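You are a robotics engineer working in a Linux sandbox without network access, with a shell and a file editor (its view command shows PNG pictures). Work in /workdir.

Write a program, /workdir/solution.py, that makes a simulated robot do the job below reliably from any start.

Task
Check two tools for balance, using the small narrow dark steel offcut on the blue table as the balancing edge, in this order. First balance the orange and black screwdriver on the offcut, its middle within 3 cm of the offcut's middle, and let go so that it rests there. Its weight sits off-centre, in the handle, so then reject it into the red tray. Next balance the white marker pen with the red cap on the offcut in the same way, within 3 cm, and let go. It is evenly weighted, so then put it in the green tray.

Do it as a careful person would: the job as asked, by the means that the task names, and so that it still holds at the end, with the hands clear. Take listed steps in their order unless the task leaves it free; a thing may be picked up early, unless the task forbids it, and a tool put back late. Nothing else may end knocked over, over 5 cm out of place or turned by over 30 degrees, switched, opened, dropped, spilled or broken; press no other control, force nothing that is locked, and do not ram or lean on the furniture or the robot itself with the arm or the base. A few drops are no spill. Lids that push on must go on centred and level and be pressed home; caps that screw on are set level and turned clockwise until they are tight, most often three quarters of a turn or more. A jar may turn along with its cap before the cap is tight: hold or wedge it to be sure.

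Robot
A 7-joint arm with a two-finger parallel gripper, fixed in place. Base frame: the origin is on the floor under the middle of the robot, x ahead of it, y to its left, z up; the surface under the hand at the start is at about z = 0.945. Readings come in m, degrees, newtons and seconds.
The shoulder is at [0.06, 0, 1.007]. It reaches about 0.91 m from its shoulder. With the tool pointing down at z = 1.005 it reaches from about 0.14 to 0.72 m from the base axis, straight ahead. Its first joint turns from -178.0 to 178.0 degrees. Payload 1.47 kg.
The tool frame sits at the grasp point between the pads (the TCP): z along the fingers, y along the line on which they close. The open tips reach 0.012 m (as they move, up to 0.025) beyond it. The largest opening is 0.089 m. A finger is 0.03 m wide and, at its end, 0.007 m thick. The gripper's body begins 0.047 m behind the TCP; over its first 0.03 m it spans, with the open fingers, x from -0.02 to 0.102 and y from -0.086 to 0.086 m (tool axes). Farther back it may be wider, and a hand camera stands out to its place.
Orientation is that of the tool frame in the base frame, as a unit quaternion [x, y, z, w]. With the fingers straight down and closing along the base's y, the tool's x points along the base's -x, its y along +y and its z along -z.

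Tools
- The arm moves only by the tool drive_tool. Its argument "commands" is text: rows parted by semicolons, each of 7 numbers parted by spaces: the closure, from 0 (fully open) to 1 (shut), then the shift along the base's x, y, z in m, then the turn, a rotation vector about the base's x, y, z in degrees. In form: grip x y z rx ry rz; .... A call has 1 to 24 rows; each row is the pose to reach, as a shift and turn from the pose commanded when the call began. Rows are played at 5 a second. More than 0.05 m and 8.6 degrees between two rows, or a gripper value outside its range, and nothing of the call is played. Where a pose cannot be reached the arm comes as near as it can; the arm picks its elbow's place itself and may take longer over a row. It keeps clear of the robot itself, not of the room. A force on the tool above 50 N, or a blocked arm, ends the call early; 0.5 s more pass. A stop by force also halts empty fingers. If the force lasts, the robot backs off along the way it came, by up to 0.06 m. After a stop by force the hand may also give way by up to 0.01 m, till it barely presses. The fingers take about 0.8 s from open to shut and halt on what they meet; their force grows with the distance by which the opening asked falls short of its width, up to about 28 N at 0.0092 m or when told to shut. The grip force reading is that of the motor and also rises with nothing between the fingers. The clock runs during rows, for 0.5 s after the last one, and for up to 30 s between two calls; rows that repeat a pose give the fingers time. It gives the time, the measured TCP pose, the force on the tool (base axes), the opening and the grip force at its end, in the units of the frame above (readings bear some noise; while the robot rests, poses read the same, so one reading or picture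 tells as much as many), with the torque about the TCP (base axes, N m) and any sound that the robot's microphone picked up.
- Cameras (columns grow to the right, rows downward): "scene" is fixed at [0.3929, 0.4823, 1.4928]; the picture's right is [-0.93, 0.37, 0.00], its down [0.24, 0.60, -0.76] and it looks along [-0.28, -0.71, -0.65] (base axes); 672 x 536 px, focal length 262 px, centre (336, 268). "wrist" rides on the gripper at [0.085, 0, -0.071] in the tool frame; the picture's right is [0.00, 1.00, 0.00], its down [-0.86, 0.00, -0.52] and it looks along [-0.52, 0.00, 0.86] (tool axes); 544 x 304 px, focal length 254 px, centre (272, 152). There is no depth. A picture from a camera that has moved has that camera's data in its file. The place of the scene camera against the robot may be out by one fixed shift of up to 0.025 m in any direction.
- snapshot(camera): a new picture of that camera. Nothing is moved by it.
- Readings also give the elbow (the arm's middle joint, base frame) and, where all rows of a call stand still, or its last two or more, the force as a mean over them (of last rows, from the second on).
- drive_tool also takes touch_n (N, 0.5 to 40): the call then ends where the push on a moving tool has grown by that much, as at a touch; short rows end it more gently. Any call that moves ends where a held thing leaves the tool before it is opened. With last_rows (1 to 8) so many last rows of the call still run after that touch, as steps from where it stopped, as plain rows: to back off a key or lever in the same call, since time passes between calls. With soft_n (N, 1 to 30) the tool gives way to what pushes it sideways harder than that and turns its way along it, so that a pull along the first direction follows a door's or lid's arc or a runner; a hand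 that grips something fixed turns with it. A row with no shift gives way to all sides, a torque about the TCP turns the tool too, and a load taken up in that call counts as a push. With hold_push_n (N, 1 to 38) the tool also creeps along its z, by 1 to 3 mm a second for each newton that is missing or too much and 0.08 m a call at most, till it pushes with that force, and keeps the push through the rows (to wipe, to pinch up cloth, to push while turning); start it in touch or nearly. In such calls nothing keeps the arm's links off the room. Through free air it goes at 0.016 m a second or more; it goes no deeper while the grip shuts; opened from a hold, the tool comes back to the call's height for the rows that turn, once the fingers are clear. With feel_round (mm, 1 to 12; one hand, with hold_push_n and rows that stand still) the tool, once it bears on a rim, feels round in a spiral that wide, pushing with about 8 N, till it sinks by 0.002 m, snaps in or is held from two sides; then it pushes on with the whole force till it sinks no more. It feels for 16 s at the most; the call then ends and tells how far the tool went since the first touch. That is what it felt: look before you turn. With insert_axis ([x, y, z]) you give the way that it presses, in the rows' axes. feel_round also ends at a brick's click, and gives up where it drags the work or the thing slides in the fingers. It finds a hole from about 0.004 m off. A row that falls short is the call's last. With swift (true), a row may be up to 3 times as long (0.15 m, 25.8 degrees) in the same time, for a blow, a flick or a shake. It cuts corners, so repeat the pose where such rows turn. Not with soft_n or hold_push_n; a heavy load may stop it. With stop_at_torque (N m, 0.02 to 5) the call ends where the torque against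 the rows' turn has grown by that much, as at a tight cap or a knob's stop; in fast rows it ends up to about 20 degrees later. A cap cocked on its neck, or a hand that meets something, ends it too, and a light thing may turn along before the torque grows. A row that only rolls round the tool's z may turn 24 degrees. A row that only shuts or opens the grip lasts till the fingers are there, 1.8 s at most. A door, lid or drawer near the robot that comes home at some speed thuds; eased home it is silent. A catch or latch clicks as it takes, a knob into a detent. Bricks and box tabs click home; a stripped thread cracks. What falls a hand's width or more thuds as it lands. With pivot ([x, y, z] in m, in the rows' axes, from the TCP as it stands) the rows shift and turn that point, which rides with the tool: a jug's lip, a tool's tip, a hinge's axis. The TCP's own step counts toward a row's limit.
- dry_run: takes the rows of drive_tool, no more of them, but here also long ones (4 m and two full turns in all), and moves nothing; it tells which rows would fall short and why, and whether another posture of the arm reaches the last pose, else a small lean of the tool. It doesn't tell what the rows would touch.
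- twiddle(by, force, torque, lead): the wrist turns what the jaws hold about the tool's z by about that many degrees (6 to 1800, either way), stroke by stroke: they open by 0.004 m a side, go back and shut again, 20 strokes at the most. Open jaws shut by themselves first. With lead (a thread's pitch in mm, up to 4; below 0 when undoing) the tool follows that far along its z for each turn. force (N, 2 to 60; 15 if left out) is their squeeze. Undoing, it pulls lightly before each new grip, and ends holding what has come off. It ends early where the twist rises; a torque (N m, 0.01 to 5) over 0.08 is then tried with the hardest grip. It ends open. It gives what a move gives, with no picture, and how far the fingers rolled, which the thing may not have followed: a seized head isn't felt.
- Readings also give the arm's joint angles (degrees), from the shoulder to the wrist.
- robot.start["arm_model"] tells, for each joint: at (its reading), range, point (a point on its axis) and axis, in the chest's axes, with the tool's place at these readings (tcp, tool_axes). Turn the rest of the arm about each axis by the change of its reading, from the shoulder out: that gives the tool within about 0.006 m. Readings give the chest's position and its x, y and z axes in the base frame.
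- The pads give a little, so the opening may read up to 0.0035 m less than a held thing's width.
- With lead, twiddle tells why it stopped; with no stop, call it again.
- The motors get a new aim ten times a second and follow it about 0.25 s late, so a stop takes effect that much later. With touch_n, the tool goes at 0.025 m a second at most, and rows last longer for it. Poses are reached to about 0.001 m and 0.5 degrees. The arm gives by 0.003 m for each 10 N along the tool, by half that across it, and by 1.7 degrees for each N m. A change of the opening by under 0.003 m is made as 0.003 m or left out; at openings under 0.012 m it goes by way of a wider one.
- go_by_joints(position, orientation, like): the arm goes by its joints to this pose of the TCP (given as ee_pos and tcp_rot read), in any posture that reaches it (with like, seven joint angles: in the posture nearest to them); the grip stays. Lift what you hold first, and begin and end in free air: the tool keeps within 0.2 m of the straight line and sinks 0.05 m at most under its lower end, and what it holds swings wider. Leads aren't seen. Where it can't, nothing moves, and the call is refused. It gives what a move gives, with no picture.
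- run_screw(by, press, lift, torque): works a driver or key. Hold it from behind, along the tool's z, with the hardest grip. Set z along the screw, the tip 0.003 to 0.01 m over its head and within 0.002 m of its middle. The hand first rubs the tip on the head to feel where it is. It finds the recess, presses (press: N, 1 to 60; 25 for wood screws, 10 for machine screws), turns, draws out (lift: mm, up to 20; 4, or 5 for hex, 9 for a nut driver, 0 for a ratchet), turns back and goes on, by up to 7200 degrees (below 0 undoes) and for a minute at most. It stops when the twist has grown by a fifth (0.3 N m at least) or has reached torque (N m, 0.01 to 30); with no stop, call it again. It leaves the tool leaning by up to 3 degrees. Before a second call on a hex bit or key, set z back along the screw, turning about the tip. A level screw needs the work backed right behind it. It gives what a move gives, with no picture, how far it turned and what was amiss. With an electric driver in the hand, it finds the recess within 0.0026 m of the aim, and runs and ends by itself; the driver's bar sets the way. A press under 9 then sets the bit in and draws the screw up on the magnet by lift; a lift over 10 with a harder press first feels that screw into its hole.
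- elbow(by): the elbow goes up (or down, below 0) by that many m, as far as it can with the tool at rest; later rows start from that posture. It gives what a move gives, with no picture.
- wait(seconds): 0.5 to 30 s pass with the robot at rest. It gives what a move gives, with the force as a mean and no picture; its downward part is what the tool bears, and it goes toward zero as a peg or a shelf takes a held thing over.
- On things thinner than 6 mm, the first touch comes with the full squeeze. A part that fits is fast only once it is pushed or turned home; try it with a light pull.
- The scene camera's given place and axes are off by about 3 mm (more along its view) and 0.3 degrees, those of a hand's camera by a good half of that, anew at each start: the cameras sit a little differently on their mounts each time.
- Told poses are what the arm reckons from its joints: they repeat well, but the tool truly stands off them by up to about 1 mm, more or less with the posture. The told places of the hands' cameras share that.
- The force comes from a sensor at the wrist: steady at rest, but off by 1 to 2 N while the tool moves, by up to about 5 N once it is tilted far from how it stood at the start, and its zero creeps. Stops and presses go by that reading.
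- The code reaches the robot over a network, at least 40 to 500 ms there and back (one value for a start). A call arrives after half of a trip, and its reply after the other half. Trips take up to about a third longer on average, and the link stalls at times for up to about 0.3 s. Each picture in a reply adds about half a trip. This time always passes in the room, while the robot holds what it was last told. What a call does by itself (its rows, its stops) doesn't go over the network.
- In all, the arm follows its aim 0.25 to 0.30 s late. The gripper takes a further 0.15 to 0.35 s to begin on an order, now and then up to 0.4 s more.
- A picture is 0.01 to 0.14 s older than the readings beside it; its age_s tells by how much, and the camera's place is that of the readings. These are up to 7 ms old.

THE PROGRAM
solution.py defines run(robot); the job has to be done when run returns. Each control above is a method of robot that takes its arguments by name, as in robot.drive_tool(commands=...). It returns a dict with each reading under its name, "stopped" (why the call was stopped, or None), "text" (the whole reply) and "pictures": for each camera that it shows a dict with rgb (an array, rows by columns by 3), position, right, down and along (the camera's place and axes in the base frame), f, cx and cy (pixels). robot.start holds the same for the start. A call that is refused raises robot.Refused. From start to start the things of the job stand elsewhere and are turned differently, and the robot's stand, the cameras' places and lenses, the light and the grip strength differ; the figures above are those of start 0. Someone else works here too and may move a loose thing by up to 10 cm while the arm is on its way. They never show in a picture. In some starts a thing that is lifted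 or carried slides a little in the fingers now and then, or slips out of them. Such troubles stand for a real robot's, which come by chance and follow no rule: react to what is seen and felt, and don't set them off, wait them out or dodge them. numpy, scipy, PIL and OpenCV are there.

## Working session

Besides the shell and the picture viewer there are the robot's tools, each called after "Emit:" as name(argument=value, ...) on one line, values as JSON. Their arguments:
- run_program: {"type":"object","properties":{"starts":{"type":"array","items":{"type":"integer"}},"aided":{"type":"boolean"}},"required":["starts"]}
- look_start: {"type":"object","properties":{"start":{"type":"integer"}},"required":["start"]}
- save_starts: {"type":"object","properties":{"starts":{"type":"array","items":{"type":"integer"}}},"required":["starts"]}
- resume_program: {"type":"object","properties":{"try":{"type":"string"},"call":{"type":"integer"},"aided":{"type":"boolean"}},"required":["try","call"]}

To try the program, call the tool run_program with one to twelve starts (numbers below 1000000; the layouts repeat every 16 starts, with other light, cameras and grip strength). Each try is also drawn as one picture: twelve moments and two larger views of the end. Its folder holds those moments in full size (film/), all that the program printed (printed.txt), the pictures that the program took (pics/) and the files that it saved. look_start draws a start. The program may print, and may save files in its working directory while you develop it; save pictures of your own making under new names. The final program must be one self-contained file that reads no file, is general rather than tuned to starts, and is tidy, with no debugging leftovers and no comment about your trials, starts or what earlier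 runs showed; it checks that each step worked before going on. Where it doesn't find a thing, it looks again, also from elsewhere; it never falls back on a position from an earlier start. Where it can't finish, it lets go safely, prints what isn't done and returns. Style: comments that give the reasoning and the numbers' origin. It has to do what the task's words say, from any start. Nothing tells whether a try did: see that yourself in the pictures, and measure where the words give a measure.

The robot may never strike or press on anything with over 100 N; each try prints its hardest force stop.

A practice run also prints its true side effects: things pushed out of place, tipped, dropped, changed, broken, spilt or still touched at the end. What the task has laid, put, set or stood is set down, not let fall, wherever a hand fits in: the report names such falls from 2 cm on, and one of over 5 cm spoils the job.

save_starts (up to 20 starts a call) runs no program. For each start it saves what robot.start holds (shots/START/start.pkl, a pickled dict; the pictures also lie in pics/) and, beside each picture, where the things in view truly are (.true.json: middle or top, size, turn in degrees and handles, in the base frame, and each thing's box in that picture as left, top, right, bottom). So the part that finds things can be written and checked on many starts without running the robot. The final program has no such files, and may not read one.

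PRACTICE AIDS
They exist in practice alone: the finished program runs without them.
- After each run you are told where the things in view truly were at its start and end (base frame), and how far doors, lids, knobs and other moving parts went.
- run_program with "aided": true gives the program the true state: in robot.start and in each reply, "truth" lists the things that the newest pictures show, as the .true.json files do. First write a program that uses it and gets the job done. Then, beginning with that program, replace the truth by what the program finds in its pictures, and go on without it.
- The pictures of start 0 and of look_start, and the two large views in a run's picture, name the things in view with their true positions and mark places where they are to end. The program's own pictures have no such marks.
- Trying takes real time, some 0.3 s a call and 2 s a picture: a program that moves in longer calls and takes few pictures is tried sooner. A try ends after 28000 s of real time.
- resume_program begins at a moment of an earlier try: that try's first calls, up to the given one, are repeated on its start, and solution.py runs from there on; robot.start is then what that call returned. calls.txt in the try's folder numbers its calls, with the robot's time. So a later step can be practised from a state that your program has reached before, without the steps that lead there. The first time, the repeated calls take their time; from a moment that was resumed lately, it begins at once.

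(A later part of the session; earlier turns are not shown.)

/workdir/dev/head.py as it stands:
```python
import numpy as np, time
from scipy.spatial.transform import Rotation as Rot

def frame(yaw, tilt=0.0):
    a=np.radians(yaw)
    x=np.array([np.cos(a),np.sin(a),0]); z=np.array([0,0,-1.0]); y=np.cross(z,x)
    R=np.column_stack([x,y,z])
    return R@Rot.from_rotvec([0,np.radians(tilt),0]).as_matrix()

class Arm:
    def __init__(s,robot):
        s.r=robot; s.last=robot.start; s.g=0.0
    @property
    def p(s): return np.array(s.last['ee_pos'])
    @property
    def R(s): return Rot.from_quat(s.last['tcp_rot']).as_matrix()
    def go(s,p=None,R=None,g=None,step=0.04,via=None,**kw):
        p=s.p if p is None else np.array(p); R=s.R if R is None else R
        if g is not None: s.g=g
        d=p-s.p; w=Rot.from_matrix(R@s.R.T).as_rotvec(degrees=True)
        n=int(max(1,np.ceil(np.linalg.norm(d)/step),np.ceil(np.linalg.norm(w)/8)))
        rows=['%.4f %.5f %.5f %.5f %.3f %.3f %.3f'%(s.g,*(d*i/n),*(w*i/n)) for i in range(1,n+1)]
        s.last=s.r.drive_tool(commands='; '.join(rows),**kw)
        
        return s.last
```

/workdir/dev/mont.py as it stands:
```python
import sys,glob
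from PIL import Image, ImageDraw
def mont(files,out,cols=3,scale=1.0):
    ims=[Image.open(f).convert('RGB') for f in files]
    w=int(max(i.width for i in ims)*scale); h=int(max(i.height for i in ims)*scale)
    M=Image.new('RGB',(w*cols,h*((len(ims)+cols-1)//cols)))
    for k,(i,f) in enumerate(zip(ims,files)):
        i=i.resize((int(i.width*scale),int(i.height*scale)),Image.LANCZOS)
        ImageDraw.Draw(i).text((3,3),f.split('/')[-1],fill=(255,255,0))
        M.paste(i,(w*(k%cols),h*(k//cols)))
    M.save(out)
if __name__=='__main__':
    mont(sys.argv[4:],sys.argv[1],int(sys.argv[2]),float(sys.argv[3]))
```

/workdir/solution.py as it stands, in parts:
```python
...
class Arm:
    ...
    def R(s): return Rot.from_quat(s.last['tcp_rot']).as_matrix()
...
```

View /workdir/pics/m.png

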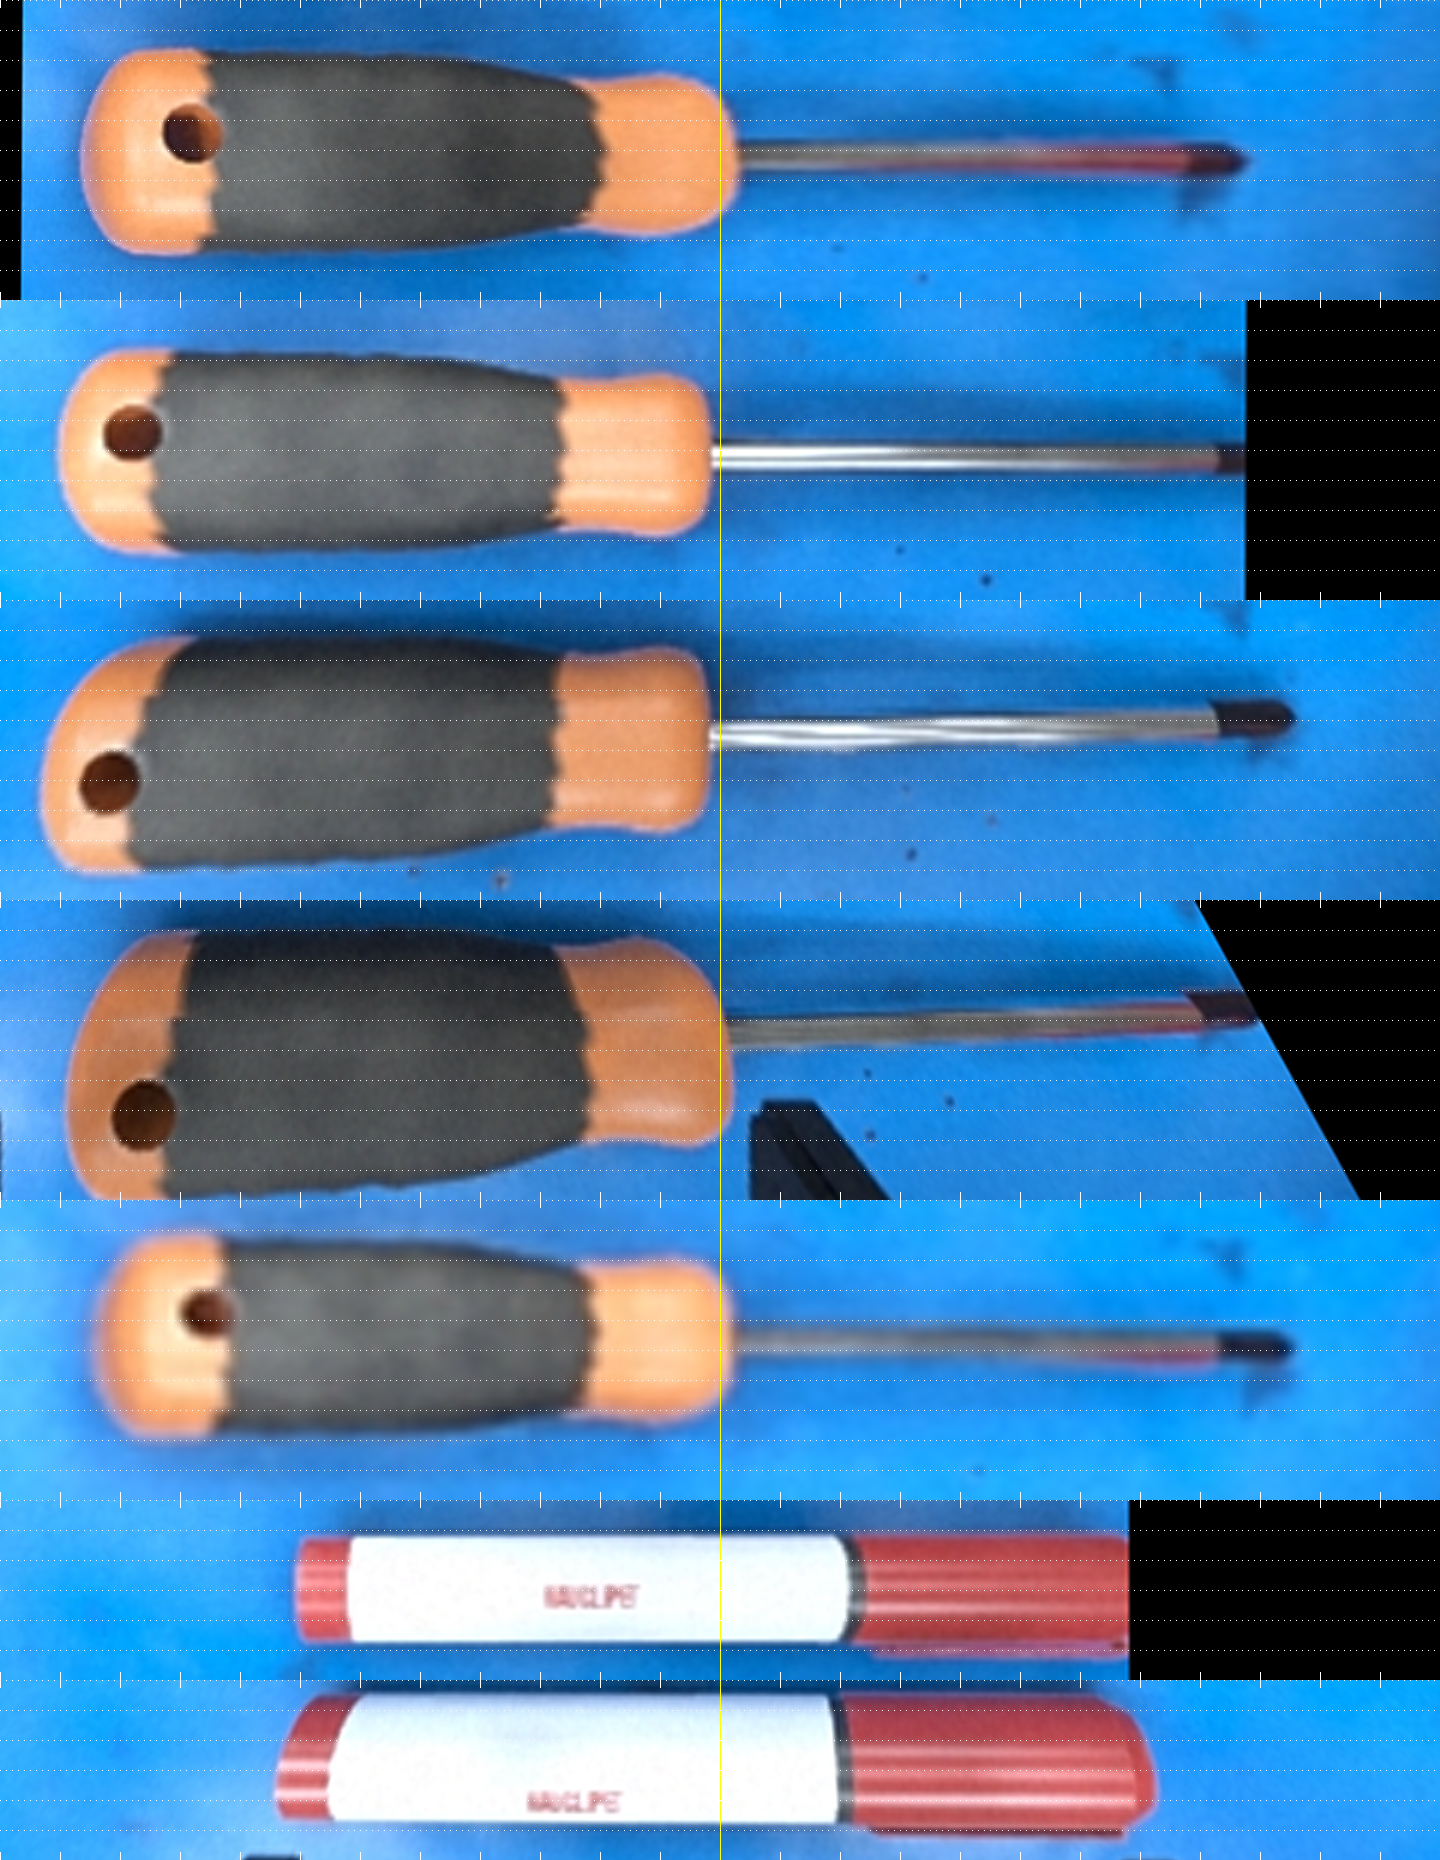

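```bash
cd /workdir; cat dev/head.py > solution.py; cat >> solution.py <<'EOF'
def run(robot):
    a=Arm(robot)
    n=np.array([-1,1,0])/2**.5; u=np.array([1,1,0])/2**.5
    def P(nn,z): return n*nn+u*0.47+np.array([0,0,z])
    a.go([0.45,-0.1,1.15],frame(-90))
    a.go(P(-0.18,1.05),frame(45))
    for op,tip,hs in [(0.04,0.0236,[3,10,15,20,25,30,35,40,45,50,55,60,70,80,90,100,120]),(0.0887,0.0116,[3,20,40,50,60,70,90])]:
        a.go(P(-0.14,1.05),g=1-op/0.0887)
        nn=-0.19 if op<0.05 else -0.17
        for h in hs:
            z=0.945+tip-h/1000
            a.go(P(nn,a.p[2])); a.go(P(nn,z),frame(45),touch_n=4)
            r=a.go(P(nn-0.06,z),touch_n=2,step=0.003)
            print(op,a.last['opening'],h,round(a.p@n,4),round(a.p[2],4),r['force'],r['stopped'])
            nn=a.p@n+0.025
        a.go(P(nn,a.p[2]))
        a.go(P(nn,1.05))
    for yaw in [-45,135]:
        a.go(P(-0.14,1.05),frame(45),g=1-0.04/0.0887)
        a.go(P(-0.14,1.05),frame(yaw))
        nn=-0.2
        for h in [3,20,40,50,60,70,80,90,100,110,120,140]:
            z=0.945+0.0236-h/1000
            a.go(P(nn,a.p[2])); r=a.go(P(nn,z),frame(yaw),touch_n=3,step=0.004)
            if r['stopped']:
                print('   from above',a.p[2]-0.945, nn)
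                nn=-0.1; a.go(a.p+[0,0,0.01]); a.go(P(nn,a.p[2])); a.go(P(nn,z),frame(yaw),touch_n=3)
            r=a.go(P(nn-0.12,z),touch_n=2,step=0.006)
            print(yaw,h,round(a.p@n,4),round(a.p[2],4),r['force'],r['stopped'])
            nn=a.p@n+0.02
        a.go(P(nn,a.p[2]))
        a.go(P(nn,1.05))
EOF
```

```text
(no output)
```

Emit:
run_program(starts=[0], aided=true)

```text
start 0: the program ran to its end; ended at 259 s after 166 calls; force stops 0; side effects: none; picture: runs/004_start0/film.png
truly, at the start (base frame, m): cross screwdriver middle [0.479, -0.154, 0.96], turned -135.0 degrees; steel offcut middle [0.453, 0.006, 0.95], turned -2.0 degrees; red scrap tray middle [0.246, -0.338, 0.975], turned 29.0 degrees; marker pen middle [0.658, 0.19, 0.954], turned -135.0 degrees; green finished work tray middle [0.497, -0.578, 0.965], turned -92.0 degrees; flange nut middle [0.598, -0.287, 0.99], turned -135.0 degrees; flange nut middle [0.669, -0.358, 0.99], turned -135.0 degrees
truly, at the end (base frame, m): steel offcut middle [0.453, 0.006, 0.95], turned -2.0 degrees; red scrap tray middle [0.246, -0.338, 0.975], turned 29.0 degrees; marker pen middle [0.658, 0.19, 0.954], turned -135.0 degrees; green finished work tray middle [0.497, -0.578, 0.965], turned -92.0 degrees
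got
-45 140 -0.1556 0.8289 [-0.1, 0.1, 0.1] stopped in row 6: the force on the tool changed by as much as was asked; the commanded pose now lies on the row's line, as far along as the tool got
135 3 -0.2341 0.9657 [-1.0, 0.2, 0.2] stopped in row 8: the force on the tool changed by as much as was asked; the commanded pose now lies on the row's line, as far along as the tool got
135 20 -0.2341 0.9492 [-0.7, 0.3, 0.1] stopped in row 5: the force on the tool changed by as much as was asked; the commanded pose now lies on the row's line, as far along as the tool got
135 40 -0.2336 0.9283 [-0.5, 0.4, -0.1] stopped in row 5: the force on the tool changed by as much as was asked; the commanded pose now lies on the row's line, as far along as the tool got
135 50 -0.2358 0.919 [-0.3, 0.2, 0.1] stopped in row 6: the force on the tool changed by as much as was asked; the commanded pose now lies on the row's line, as far along as the tool got
135 60 -0.2353 0.9086 [-0.6, 0.4, 0.3] stopped in row 5: the force on the tool changed by as much as was asked; the commanded pose now lies on the row's line, as far along as the tool got
135 70 -0.2345 0.8989 [-0.3, 0.4, 0.3] stopped in row 5: the force on the tool changed by as much as was asked; the commanded pose now lies on the row's line, as far along as the tool got
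135 80 -0.2287 0.8889 [0.0, 0.1, 0.4] stopped in row 4: the force on the tool changed by as much as was asked; the commanded pose now lies on the row's line, as far along as the tool got
135 90 -0.226 0.8787 [0.1, 0.1, 0.1] stopped in row 5: the force on the tool changed by as much as was asked; the commanded pose now lies on the row's line, as far along as the tool got
135 100 -0.2253 0.8693 [0.0, 0.1, 0.2] stopped in row 5: the force on the tool changed by as much as was asked; the commanded pose now lies on the row's line, as far along as the tool got
   from above -0.08239999999999992 -0.20528422048603406
135 110 -0.194 0.8583 [-0.7, 0.3, 0.6] stopped in row 17: the force on the tool changed by as much as was asked; the commanded pose now lies on the row's line, as far along as the tool got
135 120 -0.1946 0.849 [0.1, 0.1, 0.0] stopped in row 5: the force on the tool changed by as much as was asked; the commanded pose now lies on the row's line, as far along as the tool got
135 140 -0.1945 0.828 [0.4, 0.1, 0.0] stopped in row 5: the force on the tool changed by as much as was asked; the commanded pose now lies on the row's line, as far along as the tool got
```

```bash
cd /workdir; cat runs/004_start0/printed.txt | cut -c1-200
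```

```text
0.04 0.0396 3 -0.2228 0.9661 [-1.4, 0.9, 0.5] stopped in row 14: the force on the tool changed by as much as was asked; the commanded pose now lies on the row's line, as far along as the tool got
0.04 0.04 10 -0.2154 0.9592 [-0.7, 0.6, 0.3] stopped in row 8: the force on the tool changed by as much as was asked; the commanded pose now lies on the row's line, as far along as the tool got
0.04 0.04 15 -0.2155 0.9541 [-0.3, 0.9, -0.2] stopped in row 11: the force on the tool changed by as much as was asked; the commanded pose now lies on the row's line, as far along as the tool got
0.04 0.04 20 -0.2152 0.9486 [-0.3, 1.0, 0.3] stopped in row 11: the force on the tool changed by as much as was asked; the commanded pose now lies on the row's line, as far along as the tool got
0.04 0.04 25 -0.2154 0.9438 [-0.8, 1.0, 0.2] stopped in row 11: the force on the tool changed by as much as was asked; the commanded pose now lies on the row's line, as far along as the tool got
0.04 0.0396 30 -0.2152 0.9382 [-0.5, 1.0, -0.1] stopped in row 11: the force on the tool changed by as much as was asked; the commanded pose now lies on the row's line, as far along as the tool got
0.04 0.0396 35 -0.2151 0.9331 [-0.9, 0.8, 0.2] stopped in row 11: the force on the tool changed by as much as was asked; the commanded pose now lies on the row's line, as far along as the tool got
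0.04 0.0396 40 -0.2153 0.9284 [-0.8, 0.9, 0.2] stopped in row 10: the force on the tool changed by as much as was asked; the commanded pose now lies on the row's line, as far along as the tool got
0.04 0.04 45 -0.2106 0.9238 [-0.3, 0.5, 0.6] stopped in row 9: the force on the tool changed by as much as was asked; the commanded pose now lies on the row's line, as far along as the tool got
0.04 0.04 50 -0.2058 0.9192 [-0.3, 0.5, 1.0] stopped in row 9: the force on the tool changed by as much as was asked; the commanded pose now lies on the row's line, as far along as the tool got
0.04 0.04 55 -0.2009 0.914 [0.0, 0.2, 0.4] stopped in row 8: the force on the tool changed by as much as was asked; the commanded pose now lies on the row's line, as far along as the tool got
0.04 0.04 60 -0.1963 0.9098 [-0.5, 0.1, 0.8] stopped in row 9: the force on the tool changed by as much as was asked; the commanded pose now lies on the row's line, as far along as the tool got
0.04 0.04 70 -0.1806 0.8992 [-0.6, 0.4, 0.4] stopped in row 5: the force on the tool changed by as much as was asked; the commanded pose now lies on the row's line, as far along as the tool got
0.04 0.04 80 -0.1794 0.8882 [-0.8, 0.7, 0.1] stopped in row 10: the force on the tool changed by as much as was asked; the commanded pose now lies on the row's line, as far along as the tool got
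0.04 0.04 90 -0.1858 0.8776 [-0.4, 0.8, -1.2] stopped in row 13: the force on the tool changed by as much as was asked; the commanded pose now lies on the row's line, as far along as the tool got
0.04 0.04 100 -0.1922 0.8681 [-0.7, 0.7, -0.3] stopped in row 13: the force on the tool changed by as much as was asked; the commanded pose now lies on the row's line, as far along as the tool got
0.04 0.04 120 -0.1943 0.8485 [-0.3, 0.6, -0.3] stopped in row 11: the force on the tool changed by as much as was asked; the commanded pose now lies on the row's line, as far along as the tool got
0.0887 0.0884 3 -0.1978 0.9534 [-0.7, 0.4, 0.4] stopped in row 12: the force on the tool changed by as much as was asked; the commanded pose now lies on the row's line, as far along as the tool got
0.0887 0.0884 20 -0.191 0.9366 [-0.8, 0.6, 0.5] stopped in row 8: the force on the tool changed by as much as was asked; the commanded pose now lies on the row's line, as far along as the tool got
0.0887 0.0884 40 -0.1911 0.9168 [-0.9, 0.5, 0.1] stopped in row 10: the force on the tool changed by as much as was asked; the commanded pose now lies on the row's line, as far along as the tool got
0.0887 0.0884 50 -0.1815 0.9067 [-0.2, -0.1, 0.8] stopped in row 7: the force on the tool changed by as much as was asked; the commanded pose now lies on the row's line, as far along as the tool got
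0.0887 0.0884 60 -0.1731 0.8976 [-0.6, 0.1, 0.6] stopped in row 7: the force on the tool changed by as much as was asked; the commanded pose now lies on the row's line, as far along as the tool got
0.0887 0.0884 70 -0.1681 0.8875 [-0.3, 0.0, 0.5] stopped in row 9: the force on the tool changed by as much as was asked; the commanded pose now lies on the row's line, as far along as the tool got
0.0887 0.0884 90 -0.1643 0.8659 [-0.2, 0.0, -0.4] stopped in row 9: the force on the tool changed by as much as was asked; the commanded pose now lies on the row's line, as far along as the tool got
-45 3 -0.2343 0.965 [-0.5, 0.5, 0.3] stopped in row 7: the force on the tool changed by as much as was asked; the commanded pose now lies on the row's line, as far along as the tool got
-45 20 -0.2343 0.9493 [-0.7, 0.4, 0.3] stopped in row 5: the force on the tool changed by as much as was asked; the commanded pose now lies on the row's line, as far along as the tool got
-45 40 -0.2343 0.9283 [-0.1, 0.8, -0.1] stopped in row 5: the force on the tool changed by as much as was asked; the commanded pose now lies on the row's line, as far along as the tool got
-45 50 -0.2355 0.9183 [-0.7, 0.4, 0.3] stopped in row 6: the force on the tool changed by as much as was asked; the commanded pose now lies on the row's line, as far along as the tool got
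-45 60 -0.2359 0.9086 [-0.6, 0.3, 0.5] stopped in row 5: the force on the tool changed by as much as was asked; the commanded pose now lies on the row's line, as far along as the tool got
-45 70 -0.2343 0.8995 [-0.2, 0.3, 0.2] stopped in row 5: the force on the tool changed by as much as was asked; the commanded pose now lies on the row's line, as far along as the tool got
-45 80 -0.2208 0.8885 [-0.1, 0.0, 0.2] stopped in row 3: the force on the tool changed by as much as was asked; the commanded pose now lies on the row's line, as far along as the tool got
-45 90 -0.2198 0.8795 [-0.5, 0.1, 0.2] stopped in row 5: the force on the tool changed by as much as was asked; the commanded pose now lies on the row's line, as far along as the tool got
   from above -0.06599999999999995 -0.19983949827089761
-45 100 -0.1473 0.8688 [-0.2, 0.0, 0.2] stopped in row 10: the force on the tool changed by as much as was asked; the commanded pose now lies on the row's line, as far along as the tool got
-45 110 -0.1404 0.8587 [-0.7, 0.1, 0.3] stopped in row 4: the force on the tool changed by as much as was asked; the commanded pose now lies on the row's line, as far along as the tool got
-45 120 -0.1466 0.8471 [-0.1, -0.1, -1.7] stopped in row 6: the force on the tool changed by as much as was asked; the commanded pose now lies on the row's line, as far along as the tool got
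-45 140 -0.1556 0.8289 [-0.1, 0.1, 0.1] stopped in row 6: the force on the tool changed by as much as was asked; the commanded pose now lies on the row's line, as far along as the tool got
135 3 -0.2341 0.9657 [-1.0, 0.2, 0.2] stopped in row 8: the force on the tool changed by as much as was asked; the commanded pose now lies on the row's line, as far along as the tool got
135 20 -0.2341 0.9492 [-0.7, 0.3, 0.1] stopped in row 5: the force on the tool changed by as much as was asked; the commanded pose now lies on the row's line, as far along as the tool got
135 40 -0.2336 0.9283 [-0.5, 0.4, -0.1] stopped in row 5: the force on the tool changed by as much as was asked; the commanded pose now lies on the row's line, as far along as the tool got
135 50 -0.2358 0.919 [-0.3, 0.2, 0.1] stopped in row 6: the force on the tool changed by as much as was asked; the commanded pose now lies on the row's line, as far along as the tool got
135 60 -0.2353 0.9086 [-0.6, 0.4, 0.3] stopped in row 5: the force on the tool changed by as much as was asked; the commanded pose now lies on the row's line, as far along as the tool got
135 70 -0.2345 0.8989 [-0.3, 0.4, 0.3] stopped in row 5: the force on the tool changed by as much as was asked; the commanded pose now lies on the row's line, as far along as the tool got
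135 80 -0.2287 0.8889 [0.0, 0.1, 0.4] stopped in row 4: the force on the tool changed by as much as was asked; the commanded pose now lies on the row's line, as far along as the tool got
135 90 -0.226 0.8787 [0.1, 0.1, 0.1] stopped in row 5: the force on the tool changed by as much as was asked; the commanded pose now lies on the row's line, as far along as the tool got
135 100 -0.2253 0.8693 [0.0, 0.1, 0.2] stopped in row 5: the force on the tool changed by as much as was asked; the commanded pose now lies on the row's line, as far along as the tool got
   from above -0.08239999999999992 -0.20528422048603406
135 110 -0.194 0.8583 [-0.7, 0.3, 0.6] stopped in row 17: the force on the tool changed by as much as was asked; the commanded pose now lies on the row's line, as far along as the tool got
135 120 -0.1946 0.849 [0.1, 0.1, 0.0] stopped in row 5: the force on the tool changed by as much as was asked; the commanded pose now lies on the row's line, as far along as the tool got
135 140 -0.1945 0.828 [0.4, 0.1, 0.0] stopped in row 5: the force on the tool changed by as much as was asked; the commanded pose now lies on the row's line, as far along as the tool got
```

```bash
cd /workdir; cat dev/head.py > solution.py; cat >> solution.py <<'EOF'
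def run(robot):
    a=Arm(robot)
    def T(name):
        r=robot.snapshot(camera='scene')
        return [t for t in r['truth'] if name in t['name']][0]
    def D(y): return np.array([np.cos(np.radians(y)),np.sin(np.radians(y)),0])
    def wrap(y): return (y+90)%180-90
    a.go([0.45,-0.1,1.15],frame(-90))
    a.go([0.45,-0.1,1.15],frame(0))
    def trial(name,sg,width,depth,rel,d,lat=0):
        t=T(name); c=np.array(t['centre']); y=t['yaw']
        g=c+sg*D(y); fy=wrap(y)
        gz=c[2]-depth+0.0243
        a.go([g[0],g[1],1.04],frame(fy),g=1-(width+0.016)/0.0887)
        a.go([g[0],g[1],gz],touch_n=3,step=0.01)
        a.go(g=1.0); print('grip',a.last['opening'],a.last['grasp_force'],a.last['force'])
        a.go([g[0],g[1],1.04],step=0.02)
        r=robot.wait(seconds=1.0); print('weight',r['mean force'],r['torque'],r['opening'])
        o=T('offcut'); oc=np.array(o['centre']); ny=y+wrap(o['yaw']+rel-y)
        p=oc+(sg-d)*D(ny)+lat*D(ny+90)
        a.go([p[0],p[1],1.04],frame(fy+ny-y))
        z0=gz-(t['foot_top_z'][0]-0.955)
        a.go([p[0],p[1],z0+0.006],frame(fy+ny-y),step=0.02)
        a.go([p[0],p[1],z0-0.006],touch_n=2,step=0.002)
        print('touch',a.p[2]-z0,a.last['force'])
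        t1=T(name); print('  held',t1['centre'],t1['yaw'],t1['tilt'],t1['foot_top_z'])
        a.go(g=1-(width+0.012)/0.0887)
        a.go(a.p+[0,0,0.06],step=0.02)
        for w in (0.5,4):
            robot.wait(seconds=w)
            t1=T(name); o=T('offcut'); e=np.array(t1['centre'])-o['centre']
            print(name,'rel',rel,'d',d,'->',t1['centre'],t1['yaw'],t1['tilt'],t1['foot_top_z'],'along %.4f lat %.4f'%(-e@D(t1['yaw']),e@D(t1['yaw']+90)),o['centre'],o['yaw'])
        robot.snapshot(camera='wrist')
    for rel,d in [(0,-0.018),(0,-0.010),(90,-0.028),(90,-0.022),(90,-0.016),(45,-0.018)]:
        trial('screw',-0.04,0.033,0.011,rel,d)
EOF
```

```text
(no output)
```

Emit:
run_program(starts=[0], aided=true)

```text
start 0: the program crashed; ended at 111 s after 92 calls; force stops 0; side effects: none; picture: runs/005_start0/film.png
truly, at the start (base frame, m): cross screwdriver middle [0.479, -0.154, 0.96], turned -135.0 degrees; steel offcut middle [0.453, 0.006, 0.95], turned -2.0 degrees; red scrap tray middle [0.246, -0.338, 0.975], turned 29.0 degrees; marker pen middle [0.658, 0.19, 0.954], turned -135.0 degrees; green finished work tray middle [0.497, -0.578, 0.965], turned -92.0 degrees; flange nut middle [0.598, -0.287, 0.99], turned -135.0 degrees; flange nut middle [0.669, -0.358, 0.99], turned -135.0 degrees
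truly, at the end (base frame, m): cross screwdriver middle [0.455, 0.037, 0.967], turned 88.0 degrees; steel offcut middle [0.453, 0.007, 0.95], turned -2.0 degrees; red scrap tray middle [0.246, -0.338, 0.975], turned 29.0 degrees; marker pen middle [0.658, 0.19, 0.954], turned -135.0 degrees; green finished work tray middle [0.497, -0.578, 0.965], turned -92.0 degrees; flange nut middle [0.598, -0.287, 0.99], turned -135.0 degrees; clamp bar middle [0.731, -0.154, 0.978], turned -135.0 degrees; steel clamping fixture middle [0.767, -0.189, 0.976], turned -135.0 degrees; steel coupon middle [0.793, -0.216, 0.971], turned -135.0 degrees; flange nut middle [0.864, -0.021, 0.99], turned -135.0 degrees; flange nut middle [0.669, -0.358, 0.99], turned -135.0 degrees; clamp bar middle [0.802, -0.225, 0.978], turned -135.0 degrees
.0 0 [0.954, 0.986]
screw rel 0 d -0.018 -> [0.436, 0.006, 0.97] 179.0 0 [0.955, 0.986] along -0.0170 lat 0.0003 [0.453, 0.006, 0.95] -2.0
screw rel 0 d -0.018 -> [0.436, 0.006, 0.97] 179.0 0 [0.955, 0.986] along -0.0170 lat 0.0003 [0.453, 0.006, 0.95] -2.0
grip 0.0331 28.1 [-0.1, 0.1, 0.5]
weight [0.01, 0.16, -0.88] [-0.02, -0.03, 0.0] 0.0331
touch 0.000300000000000078 [0.0, 0.1, 0.1]
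  held [0.442, 0.007, 0.97] 178.0 1 [0.955, 0.986]
screw rel 0 d -0.01 -> [0.442, 0.007, 0.97] 178.0 0 [0.955, 0.986] along -0.0110 lat 0.0004 [0.453, 0.007, 0.95] -2.0
screw rel 0 d -0.01 -> [0.442, 0.007, 0.97] 178.0 0 [0.955, 0.986] along -0.0110 lat 0.0004 [0.453, 0.007, 0.95] -2.0
grip 0.0331 28.1 [-0.2, -0.2, 0.3]
weight [0.01, 0.12, -0.62] [-0.03, -0.03, 0.0] 0.0331
touch 0.0 [-0.1, 0.0, 0.6]
  held [0.455, 0.034, 0.97] 88.0 0 [0.955, 0.986]
screw rel 90 d -0.028 -> [0.455, 0.037, 0.967] 88.0 9 [0.935, 0.999] along -0.0301 lat -0.0010 [0.453, 0.007, 0.95] -2.0
screw rel 90 d -0.028 -> [0.455, 0.037, 0.967] 88.0 9 [0.935, 0.999] along -0.0301 lat -0.0010 [0.453, 0.007, 0.95] -2.0
grip 0.0 22.8 [-0.1, 0.0, 0.1]
weight [-0.04, -0.08, 0.06] [0.01, 0.01, 0.01] 0.0
touch 0.026200000000000223 [0.0, -0.1, 0.3]
  held [0.455, 0.037, 0.967] 88.0 9 [0.935, 0.999]
screw rel 90 d -0.022 -> [0.455, 0.037, 0.967] 88.0 9 [0.935, 0.999] along -0.0301 lat -0.0010 [0.453, 0.007, 0.95] -2.0
screw rel 90 d -0.022 -> [0.455, 0.037, 0.967] 88.0 9 [0.935, 0.999] along -0.0301 lat -0.0010 [0.453, 0.007, 0.95] -2.0
grip 0.0 22.3 [0.0, -0.1, 0.2]
weight [-0.01, -0.19, 0.34] [0.03, 0.0, 0.01] 0.0
Traceback (most recent call last):
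  File "solution.py", line 61, in run
    trial('screw',-0.04,0.033,0.011,rel,d)
    ~~~~~^^^^^^^^^^^^^^^^^^^^^^^^^^^^^^^^^
  File "solution.py", line 50, in trial
    a.go([p[0],p[1],z0-0.006],touch_n=2,step=0.002)
    ~~~~^^^^^^^^^^^^^^^^^^^^^^^^^^^^^^^^^^^^^^^^^^^
  File "solution.py", line 23, in go
    s.last=s.r.drive_tool(commands='; '.join(rows),**kw)
           ~~~~~~~~~~~~~~^^^^^^^^^^^^^^^^^^^^^^^^^^^^^^^
Refused: the rows must be a list of 1 to 24 entries
```

```bash
cd /workdir; cat runs/005_start0/printed.txt | cut -c1-200; python3 dev/mont.py pics/m.png 3 1.0 $(ls runs/005_start0/pics/*wrist.png | tail -n +2)
```

```text
grip 0.0331 27.7 [0.2, -0.1, 0.3]
weight [-0.23, 0.23, -0.81] [-0.01, -0.06, 0.0] 0.0331
touch -0.00029999999999996696 [-0.2, 0.1, 0.3]
  held [0.436, 0.006, 0.97] 178.0 0 [0.954, 0.986]
screw rel 0 d -0.018 -> [0.436, 0.006, 0.97] 179.0 0 [0.955, 0.986] along -0.0170 lat 0.0003 [0.453, 0.006, 0.95] -2.0
screw rel 0 d -0.018 -> [0.436, 0.006, 0.97] 179.0 0 [0.955, 0.986] along -0.0170 lat 0.0003 [0.453, 0.006, 0.95] -2.0
grip 0.0331 28.1 [-0.1, 0.1, 0.5]
weight [0.01, 0.16, -0.88] [-0.02, -0.03, 0.0] 0.0331
touch 0.000300000000000078 [0.0, 0.1, 0.1]
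  held [0.442, 0.007, 0.97] 178.0 1 [0.955, 0.986]
screw rel 0 d -0.01 -> [0.442, 0.007, 0.97] 178.0 0 [0.955, 0.986] along -0.0110 lat 0.0004 [0.453, 0.007, 0.95] -2.0
screw rel 0 d -0.01 -> [0.442, 0.007, 0.97] 178.0 0 [0.955, 0.986] along -0.0110 lat 0.0004 [0.453, 0.007, 0.95] -2.0
grip 0.0331 28.1 [-0.2, -0.2, 0.3]
weight [0.01, 0.12, -0.62] [-0.03, -0.03, 0.0] 0.0331
touch 0.0 [-0.1, 0.0, 0.6]
  held [0.455, 0.034, 0.97] 88.0 0 [0.955, 0.986]
screw rel 90 d -0.028 -> [0.455, 0.037, 0.967] 88.0 9 [0.935, 0.999] along -0.0301 lat -0.0010 [0.453, 0.007, 0.95] -2.0
screw rel 90 d -0.028 -> [0.455, 0.037, 0.967] 88.0 9 [0.935, 0.999] along -0.0301 lat -0.0010 [0.453, 0.007, 0.95] -2.0
grip 0.0 22.8 [-0.1, 0.0, 0.1]
weight [-0.04, -0.08, 0.06] [0.01, 0.01, 0.01] 0.0
touch 0.026200000000000223 [0.0, -0.1, 0.3]
  held [0.455, 0.037, 0.967] 88.0 9 [0.935, 0.999]
screw rel 90 d -0.022 -> [0.455, 0.037, 0.967] 88.0 9 [0.935, 0.999] along -0.0301 lat -0.0010 [0.453, 0.007, 0.95] -2.0
screw rel 90 d -0.022 -> [0.455, 0.037, 0.967] 88.0 9 [0.935, 0.999] along -0.0301 lat -0.0010 [0.453, 0.007, 0.95] -2.0
grip 0.0 22.3 [0.0, -0.1, 0.2]
weight [-0.01, -0.19, 0.34] [0.03, 0.0, 0.01] 0.0
Traceback (most recent call last):
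  File "solution.py", line 61, in run
    trial('screw',-0.04,0.033,0.011,rel,d)
    ~~~~~^^^^^^^^^^^^^^^^^^^^^^^^^^^^^^^^^
  File "solution.py", line 50, in trial
    a.go([p[0],p[1],z0-0.006],touch_n=2,step=0.002)
    ~~~~^^^^^^^^^^^^^^^^^^^^^^^^^^^^^^^^^^^^^^^^^^^
  File "solution.py", line 23, in go
    s.last=s.r.drive_tool(commands='; '.join(rows),**kw)
           ~~~~~~~~~~~~~~^^^^^^^^^^^^^^^^^^^^^^^^^^^^^^^
Refused: the rows must be a list of 1 to 24 entries
```

View /workdir/pics/m.png

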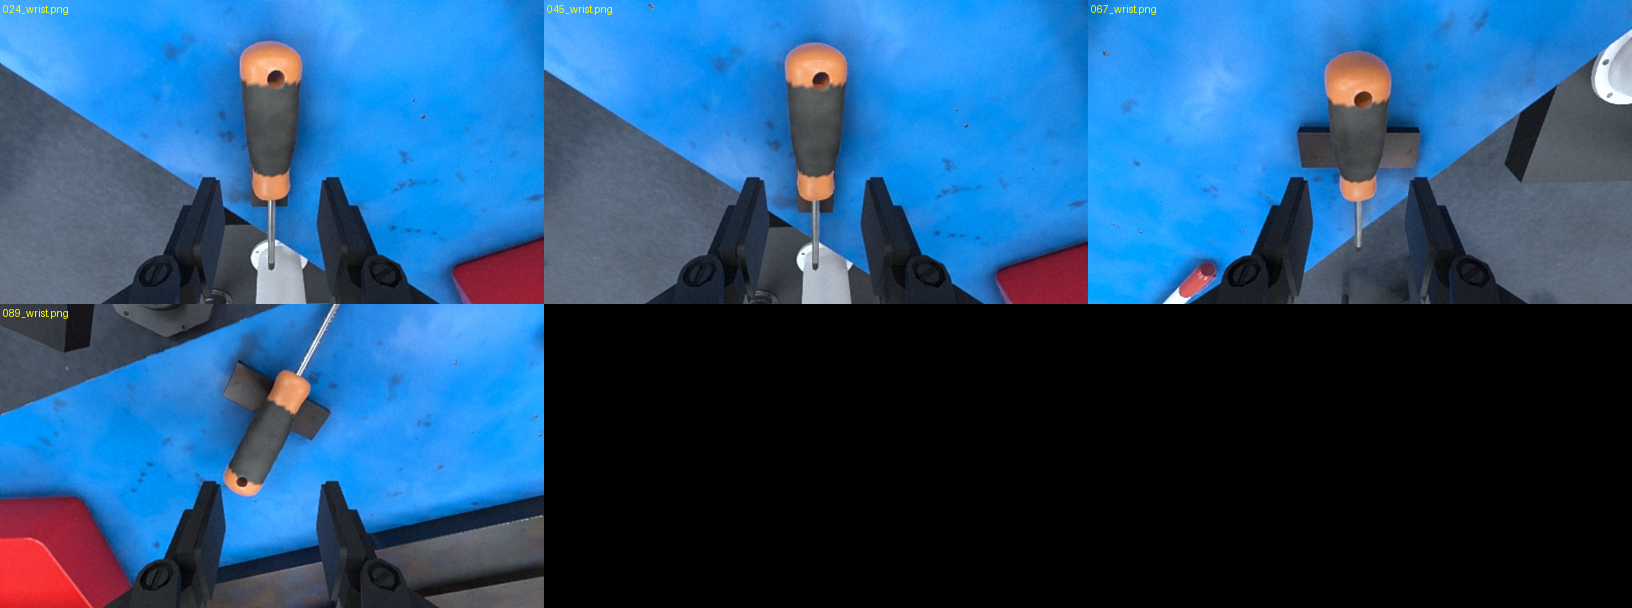

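```bash
cd /workdir; python3 - <<'EOF'
s=open('solution.py').read()
s=s.replace("fy=wrap(y)","cur=np.degrees(np.arctan2(a.R[1,0],a.R[0,0])); fy=cur+wrap(y-cur)")
s=s.replace("gz=c[2]-depth+0.0243","gz=c[2]-depth+0.0243-(0.04*np.sin(np.radians(t['tilt'])) if sg else 0)")
s=s.replace("z0=gz-(t['foot_top_z'][0]-0.955)","z0=0.955+width/2-depth+0.0243")
s=s.replace("a.go([p[0],p[1],z0+0.006]","a.go([p[0],p[1],z0+0.01]")
s=s[:s.index("    for rel,d in")]+'''
    for rel,d in [(0,-0.008),(0,-0.006),(0,-0.004),(0,-0.002),(0,0.0)]:
        trial('screw',-0.045,0.033,0.011,rel,d)
        if T('screw')['tilt']>3: break
    t=T('screw'); c=np.array(t['centre']); g=c-0.045*D(t['yaw'])
    a.go([g[0],g[1],0.977],touch_n=3,step=0.01); a.go(g=1.0); a.go([g[0],g[1],1.07]); a.go([0.27,-0.32,1.07]); a.go([0.27,-0.32,0.99],step=0.02); a.go([0.27,-0.32,0.96],touch_n=3,step=0.003); print('tray',a.p); a.go(g=0.4); a.go([0.27,-0.32,1.07])
    print(T('screw'))
    a.go([0.5,0,1.07],frame(0))
    for rel,d,lat in [(90,0,0),(90,0.008,0),(90,-0.008,0),(45,0,0),(0,0,0),(0,0,0.006)]:
        trial('marker',0.0,0.018,0.006,rel,d,lat)
'''
open('solution.py','w').write(s)
EOF
```

```text
(no output)
```

Emit:
run_program(starts=[0], aided=true)

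```text
start 0: the program ran to its end; ended at 281 s after 238 calls; force stops 0; side effects: none; picture: runs/006_start0/film.png
truly, at the start (base frame, m): cross screwdriver middle [0.479, -0.154, 0.96], turned -135.0 degrees; steel offcut middle [0.453, 0.006, 0.95], turned -2.0 degrees; red scrap tray middle [0.246, -0.338, 0.975], turned 29.0 degrees; marker pen middle [0.658, 0.19, 0.954], turned -135.0 degrees; green finished work tray middle [0.497, -0.578, 0.965], turned -92.0 degrees; flange nut middle [0.598, -0.287, 0.99], turned -135.0 degrees; flange nut middle [0.669, -0.358, 0.99], turned -135.0 degrees
truly, at the end (base frame, m): cross screwdriver middle [0.226, -0.322, 0.964], turned -180.0 degrees; steel offcut middle [0.453, 0.011, 0.95], turned 1.0 degrees; red scrap tray middle [0.246, -0.338, 0.975], turned 29.0 degrees; marker pen middle [0.453, 0.006, 0.964], turned -179.0 degrees; green finished work tray middle [0.497, -0.578, 0.965], turned -92.0 degrees; clamp bar middle [0.731, -0.154, 0.978], turned -135.0 degrees; flange nut middle [0.598, -0.287, 0.99], turned -135.0 degrees; steel clamping fixture middle [0.767, -0.189, 0.976], turned -135.0 degrees; steel coupon middle [0.793, -0.216, 0.971], turned -135.0 degrees; flange nut middle [0.864, -0.021, 0.99], turned -135.0 degrees; clamp bar middle [0.802, -0.225, 0.978], turned -135.0 degrees; flange nut middle [0.669, -0.358, 0.99], turned -135.0 degrees
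2, -0.1, 0.3]
weight [0.02, -0.23, -0.07] [0.04, -0.01, 0.01] 0.0167
touch -0.0006999999999999229 [-0.1, -0.2, 0.7]
  held [0.452, 0.011, 0.964] -89.0 0 [0.955, 0.973]
marker rel 90 d 0 -> [0.452, 0.011, 0.964] -89.0 0 [0.954, 0.973] along 0.0000 lat -0.0010 [0.453, 0.011, 0.95] 1.0
marker rel 90 d 0 -> [0.452, 0.011, 0.964] -89.0 0 [0.954, 0.973] along 0.0000 lat -0.0010 [0.453, 0.011, 0.95] 1.0
grip 0.0167 28.2 [0.1, 0.0, 0.0]
weight [-0.01, -0.14, -0.23] [0.01, 0.01, 0.01] 0.0167
touch 0.000300000000000078 [-0.3, -0.3, 0.4]
  held [0.452, 0.019, 0.964] -89.0 1 [0.954, 0.974]
marker rel 90 d 0.008 -> [0.452, 0.02, 0.964] -89.0 1 [0.954, 0.974] along 0.0090 lat -0.0008 [0.453, 0.011, 0.95] 1.0
marker rel 90 d 0.008 -> [0.452, 0.02, 0.964] -89.0 1 [0.954, 0.974] along 0.0090 lat -0.0008 [0.453, 0.011, 0.95] 1.0
grip 0.0167 27.9 [-0.1, -0.3, 0.2]
weight [-0.01, -0.2, -0.16] [0.03, -0.01, 0.01] 0.0167
touch 0.00010000000000010001 [-0.1, -0.4, 0.6]
  held [0.452, 0.003, 0.964] -89.0 2 [0.954, 0.974]
marker rel 90 d -0.008 -> [0.453, 0.002, 0.964] -89.0 0 [0.954, 0.973] along -0.0090 lat -0.0002 [0.453, 0.011, 0.95] 1.0
marker rel 90 d -0.008 -> [0.453, 0.002, 0.964] -89.0 0 [0.954, 0.973] along -0.0090 lat -0.0002 [0.453, 0.011, 0.95] 1.0
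grip 0.0167 27.7 [0.2, -0.2, 0.1]
weight [0.16, 0.03, -0.12] [0.0, 0.0, 0.01] 0.0167
touch 0.000300000000000078 [0.1, 0.2, 0.8]
  held [0.453, 0.013, 0.964] -135.0 2 [0.954, 0.974]
marker rel 45 d 0 -> [0.453, 0.012, 0.964] -134.0 0 [0.954, 0.973] along 0.0007 lat -0.0007 [0.453, 0.011, 0.95] 1.0
marker rel 45 d 0 -> [0.453, 0.012, 0.964] -134.0 0 [0.954, 0.973] along 0.0007 lat -0.0007 [0.453, 0.011, 0.95] 1.0
grip 0.0167 28.1 [0.3, -0.1, 0.1]
weight [0.38, 0.09, -0.14] [0.0, 0.06, 0.01] 0.0167
touch 0.001100000000000101 [0.0, 0.0, 0.5]
  held [0.454, 0.011, 0.964] -179.0 1 [0.954, 0.974]
marker rel 0 d 0 -> [0.454, 0.011, 0.964] -179.0 0 [0.955, 0.973] along 0.0010 lat 0.0000 [0.453, 0.011, 0.95] 1.0
marker rel 0 d 0 -> [0.454, 0.011, 0.964] -179.0 0 [0.955, 0.973] along 0.0010 lat 0.0000 [0.453, 0.011, 0.95] 1.0
grip 0.0164 27.9 [0.5, 0.1, 0.4]
weight [0.43, 0.09, -0.02] [-0.01, 0.07, 0.01] 0.0164
touch 0.00010000000000010001 [0.4, 0.3, 0.4]
  held [0.453, 0.006, 0.964] -179.0 0 [0.955, 0.973]
marker rel 0 d 0 -> [0.453, 0.006, 0.964] -179.0 0 [0.955, 0.973] along -0.0001 lat 0.0050 [0.453, 0.011, 0.95] 1.0
marker rel 0 d 0 -> [0.453, 0.006, 0.964] -179.0 0 [0.955, 0.973] along -0.0001 lat 0.0050 [0.453, 0.011, 0.95] 1.0
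```

```bash
cd /workdir; cat runs/006_start0/printed.txt | cut -c1-200; python3 dev/mont.py pics/m.png 3 1.0 $(ls runs/006_start0/pics/*wrist.png | tail -n +2)
```

```text
grip 0.0 22.5 [-0.3, 0.1, 0.2]
weight [0.05, 0.08, 0.09] [-0.02, 0.01, 0.0] 0.0
touch -0.005799999999999916 [0.0, 0.1, 0.6]
  held [0.554, -0.121, 0.96] -134.0 0 [0.945, 0.976]
screw rel 0 d -0.008 -> [0.554, -0.121, 0.96] -134.0 0 [0.945, 0.976] along -0.0255 lat 0.1636 [0.454, 0.011, 0.95] 2.0
screw rel 0 d -0.008 -> [0.554, -0.121, 0.96] -134.0 0 [0.945, 0.976] along -0.0255 lat 0.1636 [0.454, 0.011, 0.95] 2.0
grip 0.0275 28.1 [-0.2, 0.6, 1.3]
weight [0.05, 0.15, -0.79] [-0.01, -0.01, 0.0] 0.0275
touch 0.019000000000000128 [1.9, 0.9, 2.9]
  held [0.452, 0.012, 0.976] -179.0 11 [0.947, 1.005]
screw rel 0 d -0.006 -> [0.45, 0.009, 0.97] -176.0 0 [0.955, 0.986] along -0.0031 lat 0.0018 [0.453, 0.011, 0.95] 2.0
screw rel 0 d -0.006 -> [0.45, 0.009, 0.97] -176.0 0 [0.955, 0.986] along -0.0031 lat 0.0018 [0.453, 0.011, 0.95] 2.0
grip 0.0337 27.5 [0.1, 0.1, 0.4]
weight [-0.02, 0.17, -0.63] [-0.03, -0.04, 0.0] 0.0337
touch -0.0018999999999999018 [0.2, 0.2, 0.4]
  held [0.449, 0.011, 0.97] -179.0 0 [0.955, 0.986]
screw rel 0 d -0.004 -> [0.449, 0.011, 0.97] -179.0 0 [0.955, 0.986] along -0.0040 lat -0.0001 [0.453, 0.011, 0.95] 2.0
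screw rel 0 d -0.004 -> [0.449, 0.011, 0.97] -179.0 0 [0.955, 0.986] along -0.0040 lat -0.0001 [0.453, 0.011, 0.95] 2.0
grip 0.0337 27.5 [0.0, 0.4, 0.4]
weight [-0.11, -0.06, -0.78] [0.03, -0.04, 0.0] 0.0337
touch -0.0017999999999999128 [0.1, -0.1, 0.4]
  held [0.451, 0.011, 0.97] -179.0 0 [0.955, 0.986]
screw rel 0 d -0.002 -> [0.451, 0.01, 0.97] -178.0 0 [0.955, 0.986] along -0.0020 lat 0.0009 [0.453, 0.011, 0.95] 2.0
screw rel 0 d -0.002 -> [0.451, 0.01, 0.97] -178.0 0 [0.955, 0.986] along -0.0020 lat 0.0009 [0.453, 0.011, 0.95] 2.0
grip 0.0337 28.2 [0.0, -0.4, 0.5]
weight [0.01, 0.01, -0.71] [-0.01, -0.03, 0.01] 0.0337
touch -0.0014999999999999458 [-0.1, -0.2, 0.5]
  held [0.452, 0.012, 0.97] -180.0 0 [0.955, 0.986]
screw rel 0 d 0.0 -> [0.452, 0.011, 0.97] -179.0 0 [0.955, 0.986] along -0.0010 lat -0.0000 [0.453, 0.011, 0.95] 1.0
screw rel 0 d 0.0 -> [0.452, 0.011, 0.97] -179.0 0 [0.955, 0.986] along -0.0010 lat -0.0000 [0.453, 0.011, 0.95] 1.0
tray [ 0.2709 -0.3204  0.9735]
{'name': 'cross screwdriver', 'centre': [0.226, -0.322, 0.964], 'size': [0.204, 0.034, 0.031], 'yaw': -180.0, 'tilt': 0, 'foot_top_z': [0.949, 0.98], 'handles': [[0.282, -0.321, 0.964]]}
grip 0.0167 27.6 [0.2, -0.1, 0.3]
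weight [0.02, -0.23, -0.07] [0.04, -0.01, 0.01] 0.0167
touch -0.0006999999999999229 [-0.1, -0.2, 0.7]
  held [0.452, 0.011, 0.964] -89.0 0 [0.955, 0.973]
marker rel 90 d 0 -> [0.452, 0.011, 0.964] -89.0 0 [0.954, 0.973] along 0.0000 lat -0.0010 [0.453, 0.011, 0.95] 1.0
marker rel 90 d 0 -> [0.452, 0.011, 0.964] -89.0 0 [0.954, 0.973] along 0.0000 lat -0.0010 [0.453, 0.011, 0.95] 1.0
grip 0.0167 28.2 [0.1, 0.0, 0.0]
weight [-0.01, -0.14, -0.23] [0.01, 0.01, 0.01] 0.0167
touch 0.000300000000000078 [-0.3, -0.3, 0.4]
  held [0.452, 0.019, 0.964] -89.0 1 [0.954, 0.974]
marker rel 90 d 0.008 -> [0.452, 0.02, 0.964] -89.0 1 [0.954, 0.974] along 0.0090 lat -0.0008 [0.453, 0.011, 0.95] 1.0
marker rel 90 d 0.008 -> [0.452, 0.02, 0.964] -89.0 1 [0.954, 0.974] along 0.0090 lat -0.0008 [0.453, 0.011, 0.95] 1.0
grip 0.0167 27.9 [-0.1, -0.3, 0.2]
weight [-0.01, -0.2, -0.16] [0.03, -0.01, 0.01] 0.0167
touch 0.00010000000000010001 [-0.1, -0.4, 0.6]
  held [0.452, 0.003, 0.964] -89.0 2 [0.954, 0.974]
marker rel 90 d -0.008 -> [0.453, 0.002, 0.964] -89.0 0 [0.954, 0.973] along -0.0090 lat -0.0002 [0.453, 0.011, 0.95] 1.0
marker rel 90 d -0.008 -> [0.453, 0.002, 0.964] -89.0 0 [0.954, 0.973] along -0.0090 lat -0.0002 [0.453, 0.011, 0.95] 1.0
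grip 0.0167 27.7 [0.2, -0.2, 0.1]
weight [0.16, 0.03, -0.12] [0.0, 0.0, 0.01] 0.0167
touch 0.000300000000000078 [0.1, 0.2, 0.8]
  held [0.453, 0.013, 0.964] -135.0 2 [0.954, 0.974]
marker rel 45 d 0 -> [0.453, 0.012, 0.964] -134.0 0 [0.954, 0.973] along 0.0007 lat -0.0007 [0.453, 0.011, 0.95] 1.0
marker rel 45 d 0 -> [0.453, 0.012, 0.964] -134.0 0 [0.954, 0.973] along 0.0007 lat -0.0007 [0.453, 0.011, 0.95] 1.0
grip 0.0167 28.1 [0.3, -0.1, 0.1]
weight [0.38, 0.09, -0.14] [0.0, 0.06, 0.01] 0.0167
touch 0.001100000000000101 [0.0, 0.0, 0.5]
  held [0.454, 0.011, 0.964] -179.0 1 [0.954, 0.974]
marker rel 0 d 0 -> [0.454, 0.011, 0.964] -179.0 0 [0.955, 0.973] along 0.0010 lat 0.0000 [0.453, 0.011, 0.95] 1.0
marker rel 0 d 0 -> [0.454, 0.011, 0.964] -179.0 0 [0.955, 0.973] along 0.0010 lat 0.0000 [0.453, 0.011, 0.95] 1.0
grip 0.0164 27.9 [0.5, 0.1, 0.4]
weight [0.43, 0.09, -0.02] [-0.01, 0.07, 0.01] 0.0164
touch 0.00010000000000010001 [0.4, 0.3, 0.4]
  held [0.453, 0.006, 0.964] -179.0 0 [0.955, 0.973]
marker rel 0 d 0 -> [0.453, 0.006, 0.964] -179.0 0 [0.955, 0.973] along -0.0001 lat 0.0050 [0.453, 0.011, 0.95] 1.0
marker rel 0 d 0 -> [0.453, 0.006, 0.964] -179.0 0 [0.955, 0.973] along -0.0001 lat 0.0050 [0.453, 0.011, 0.95] 1.0
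```

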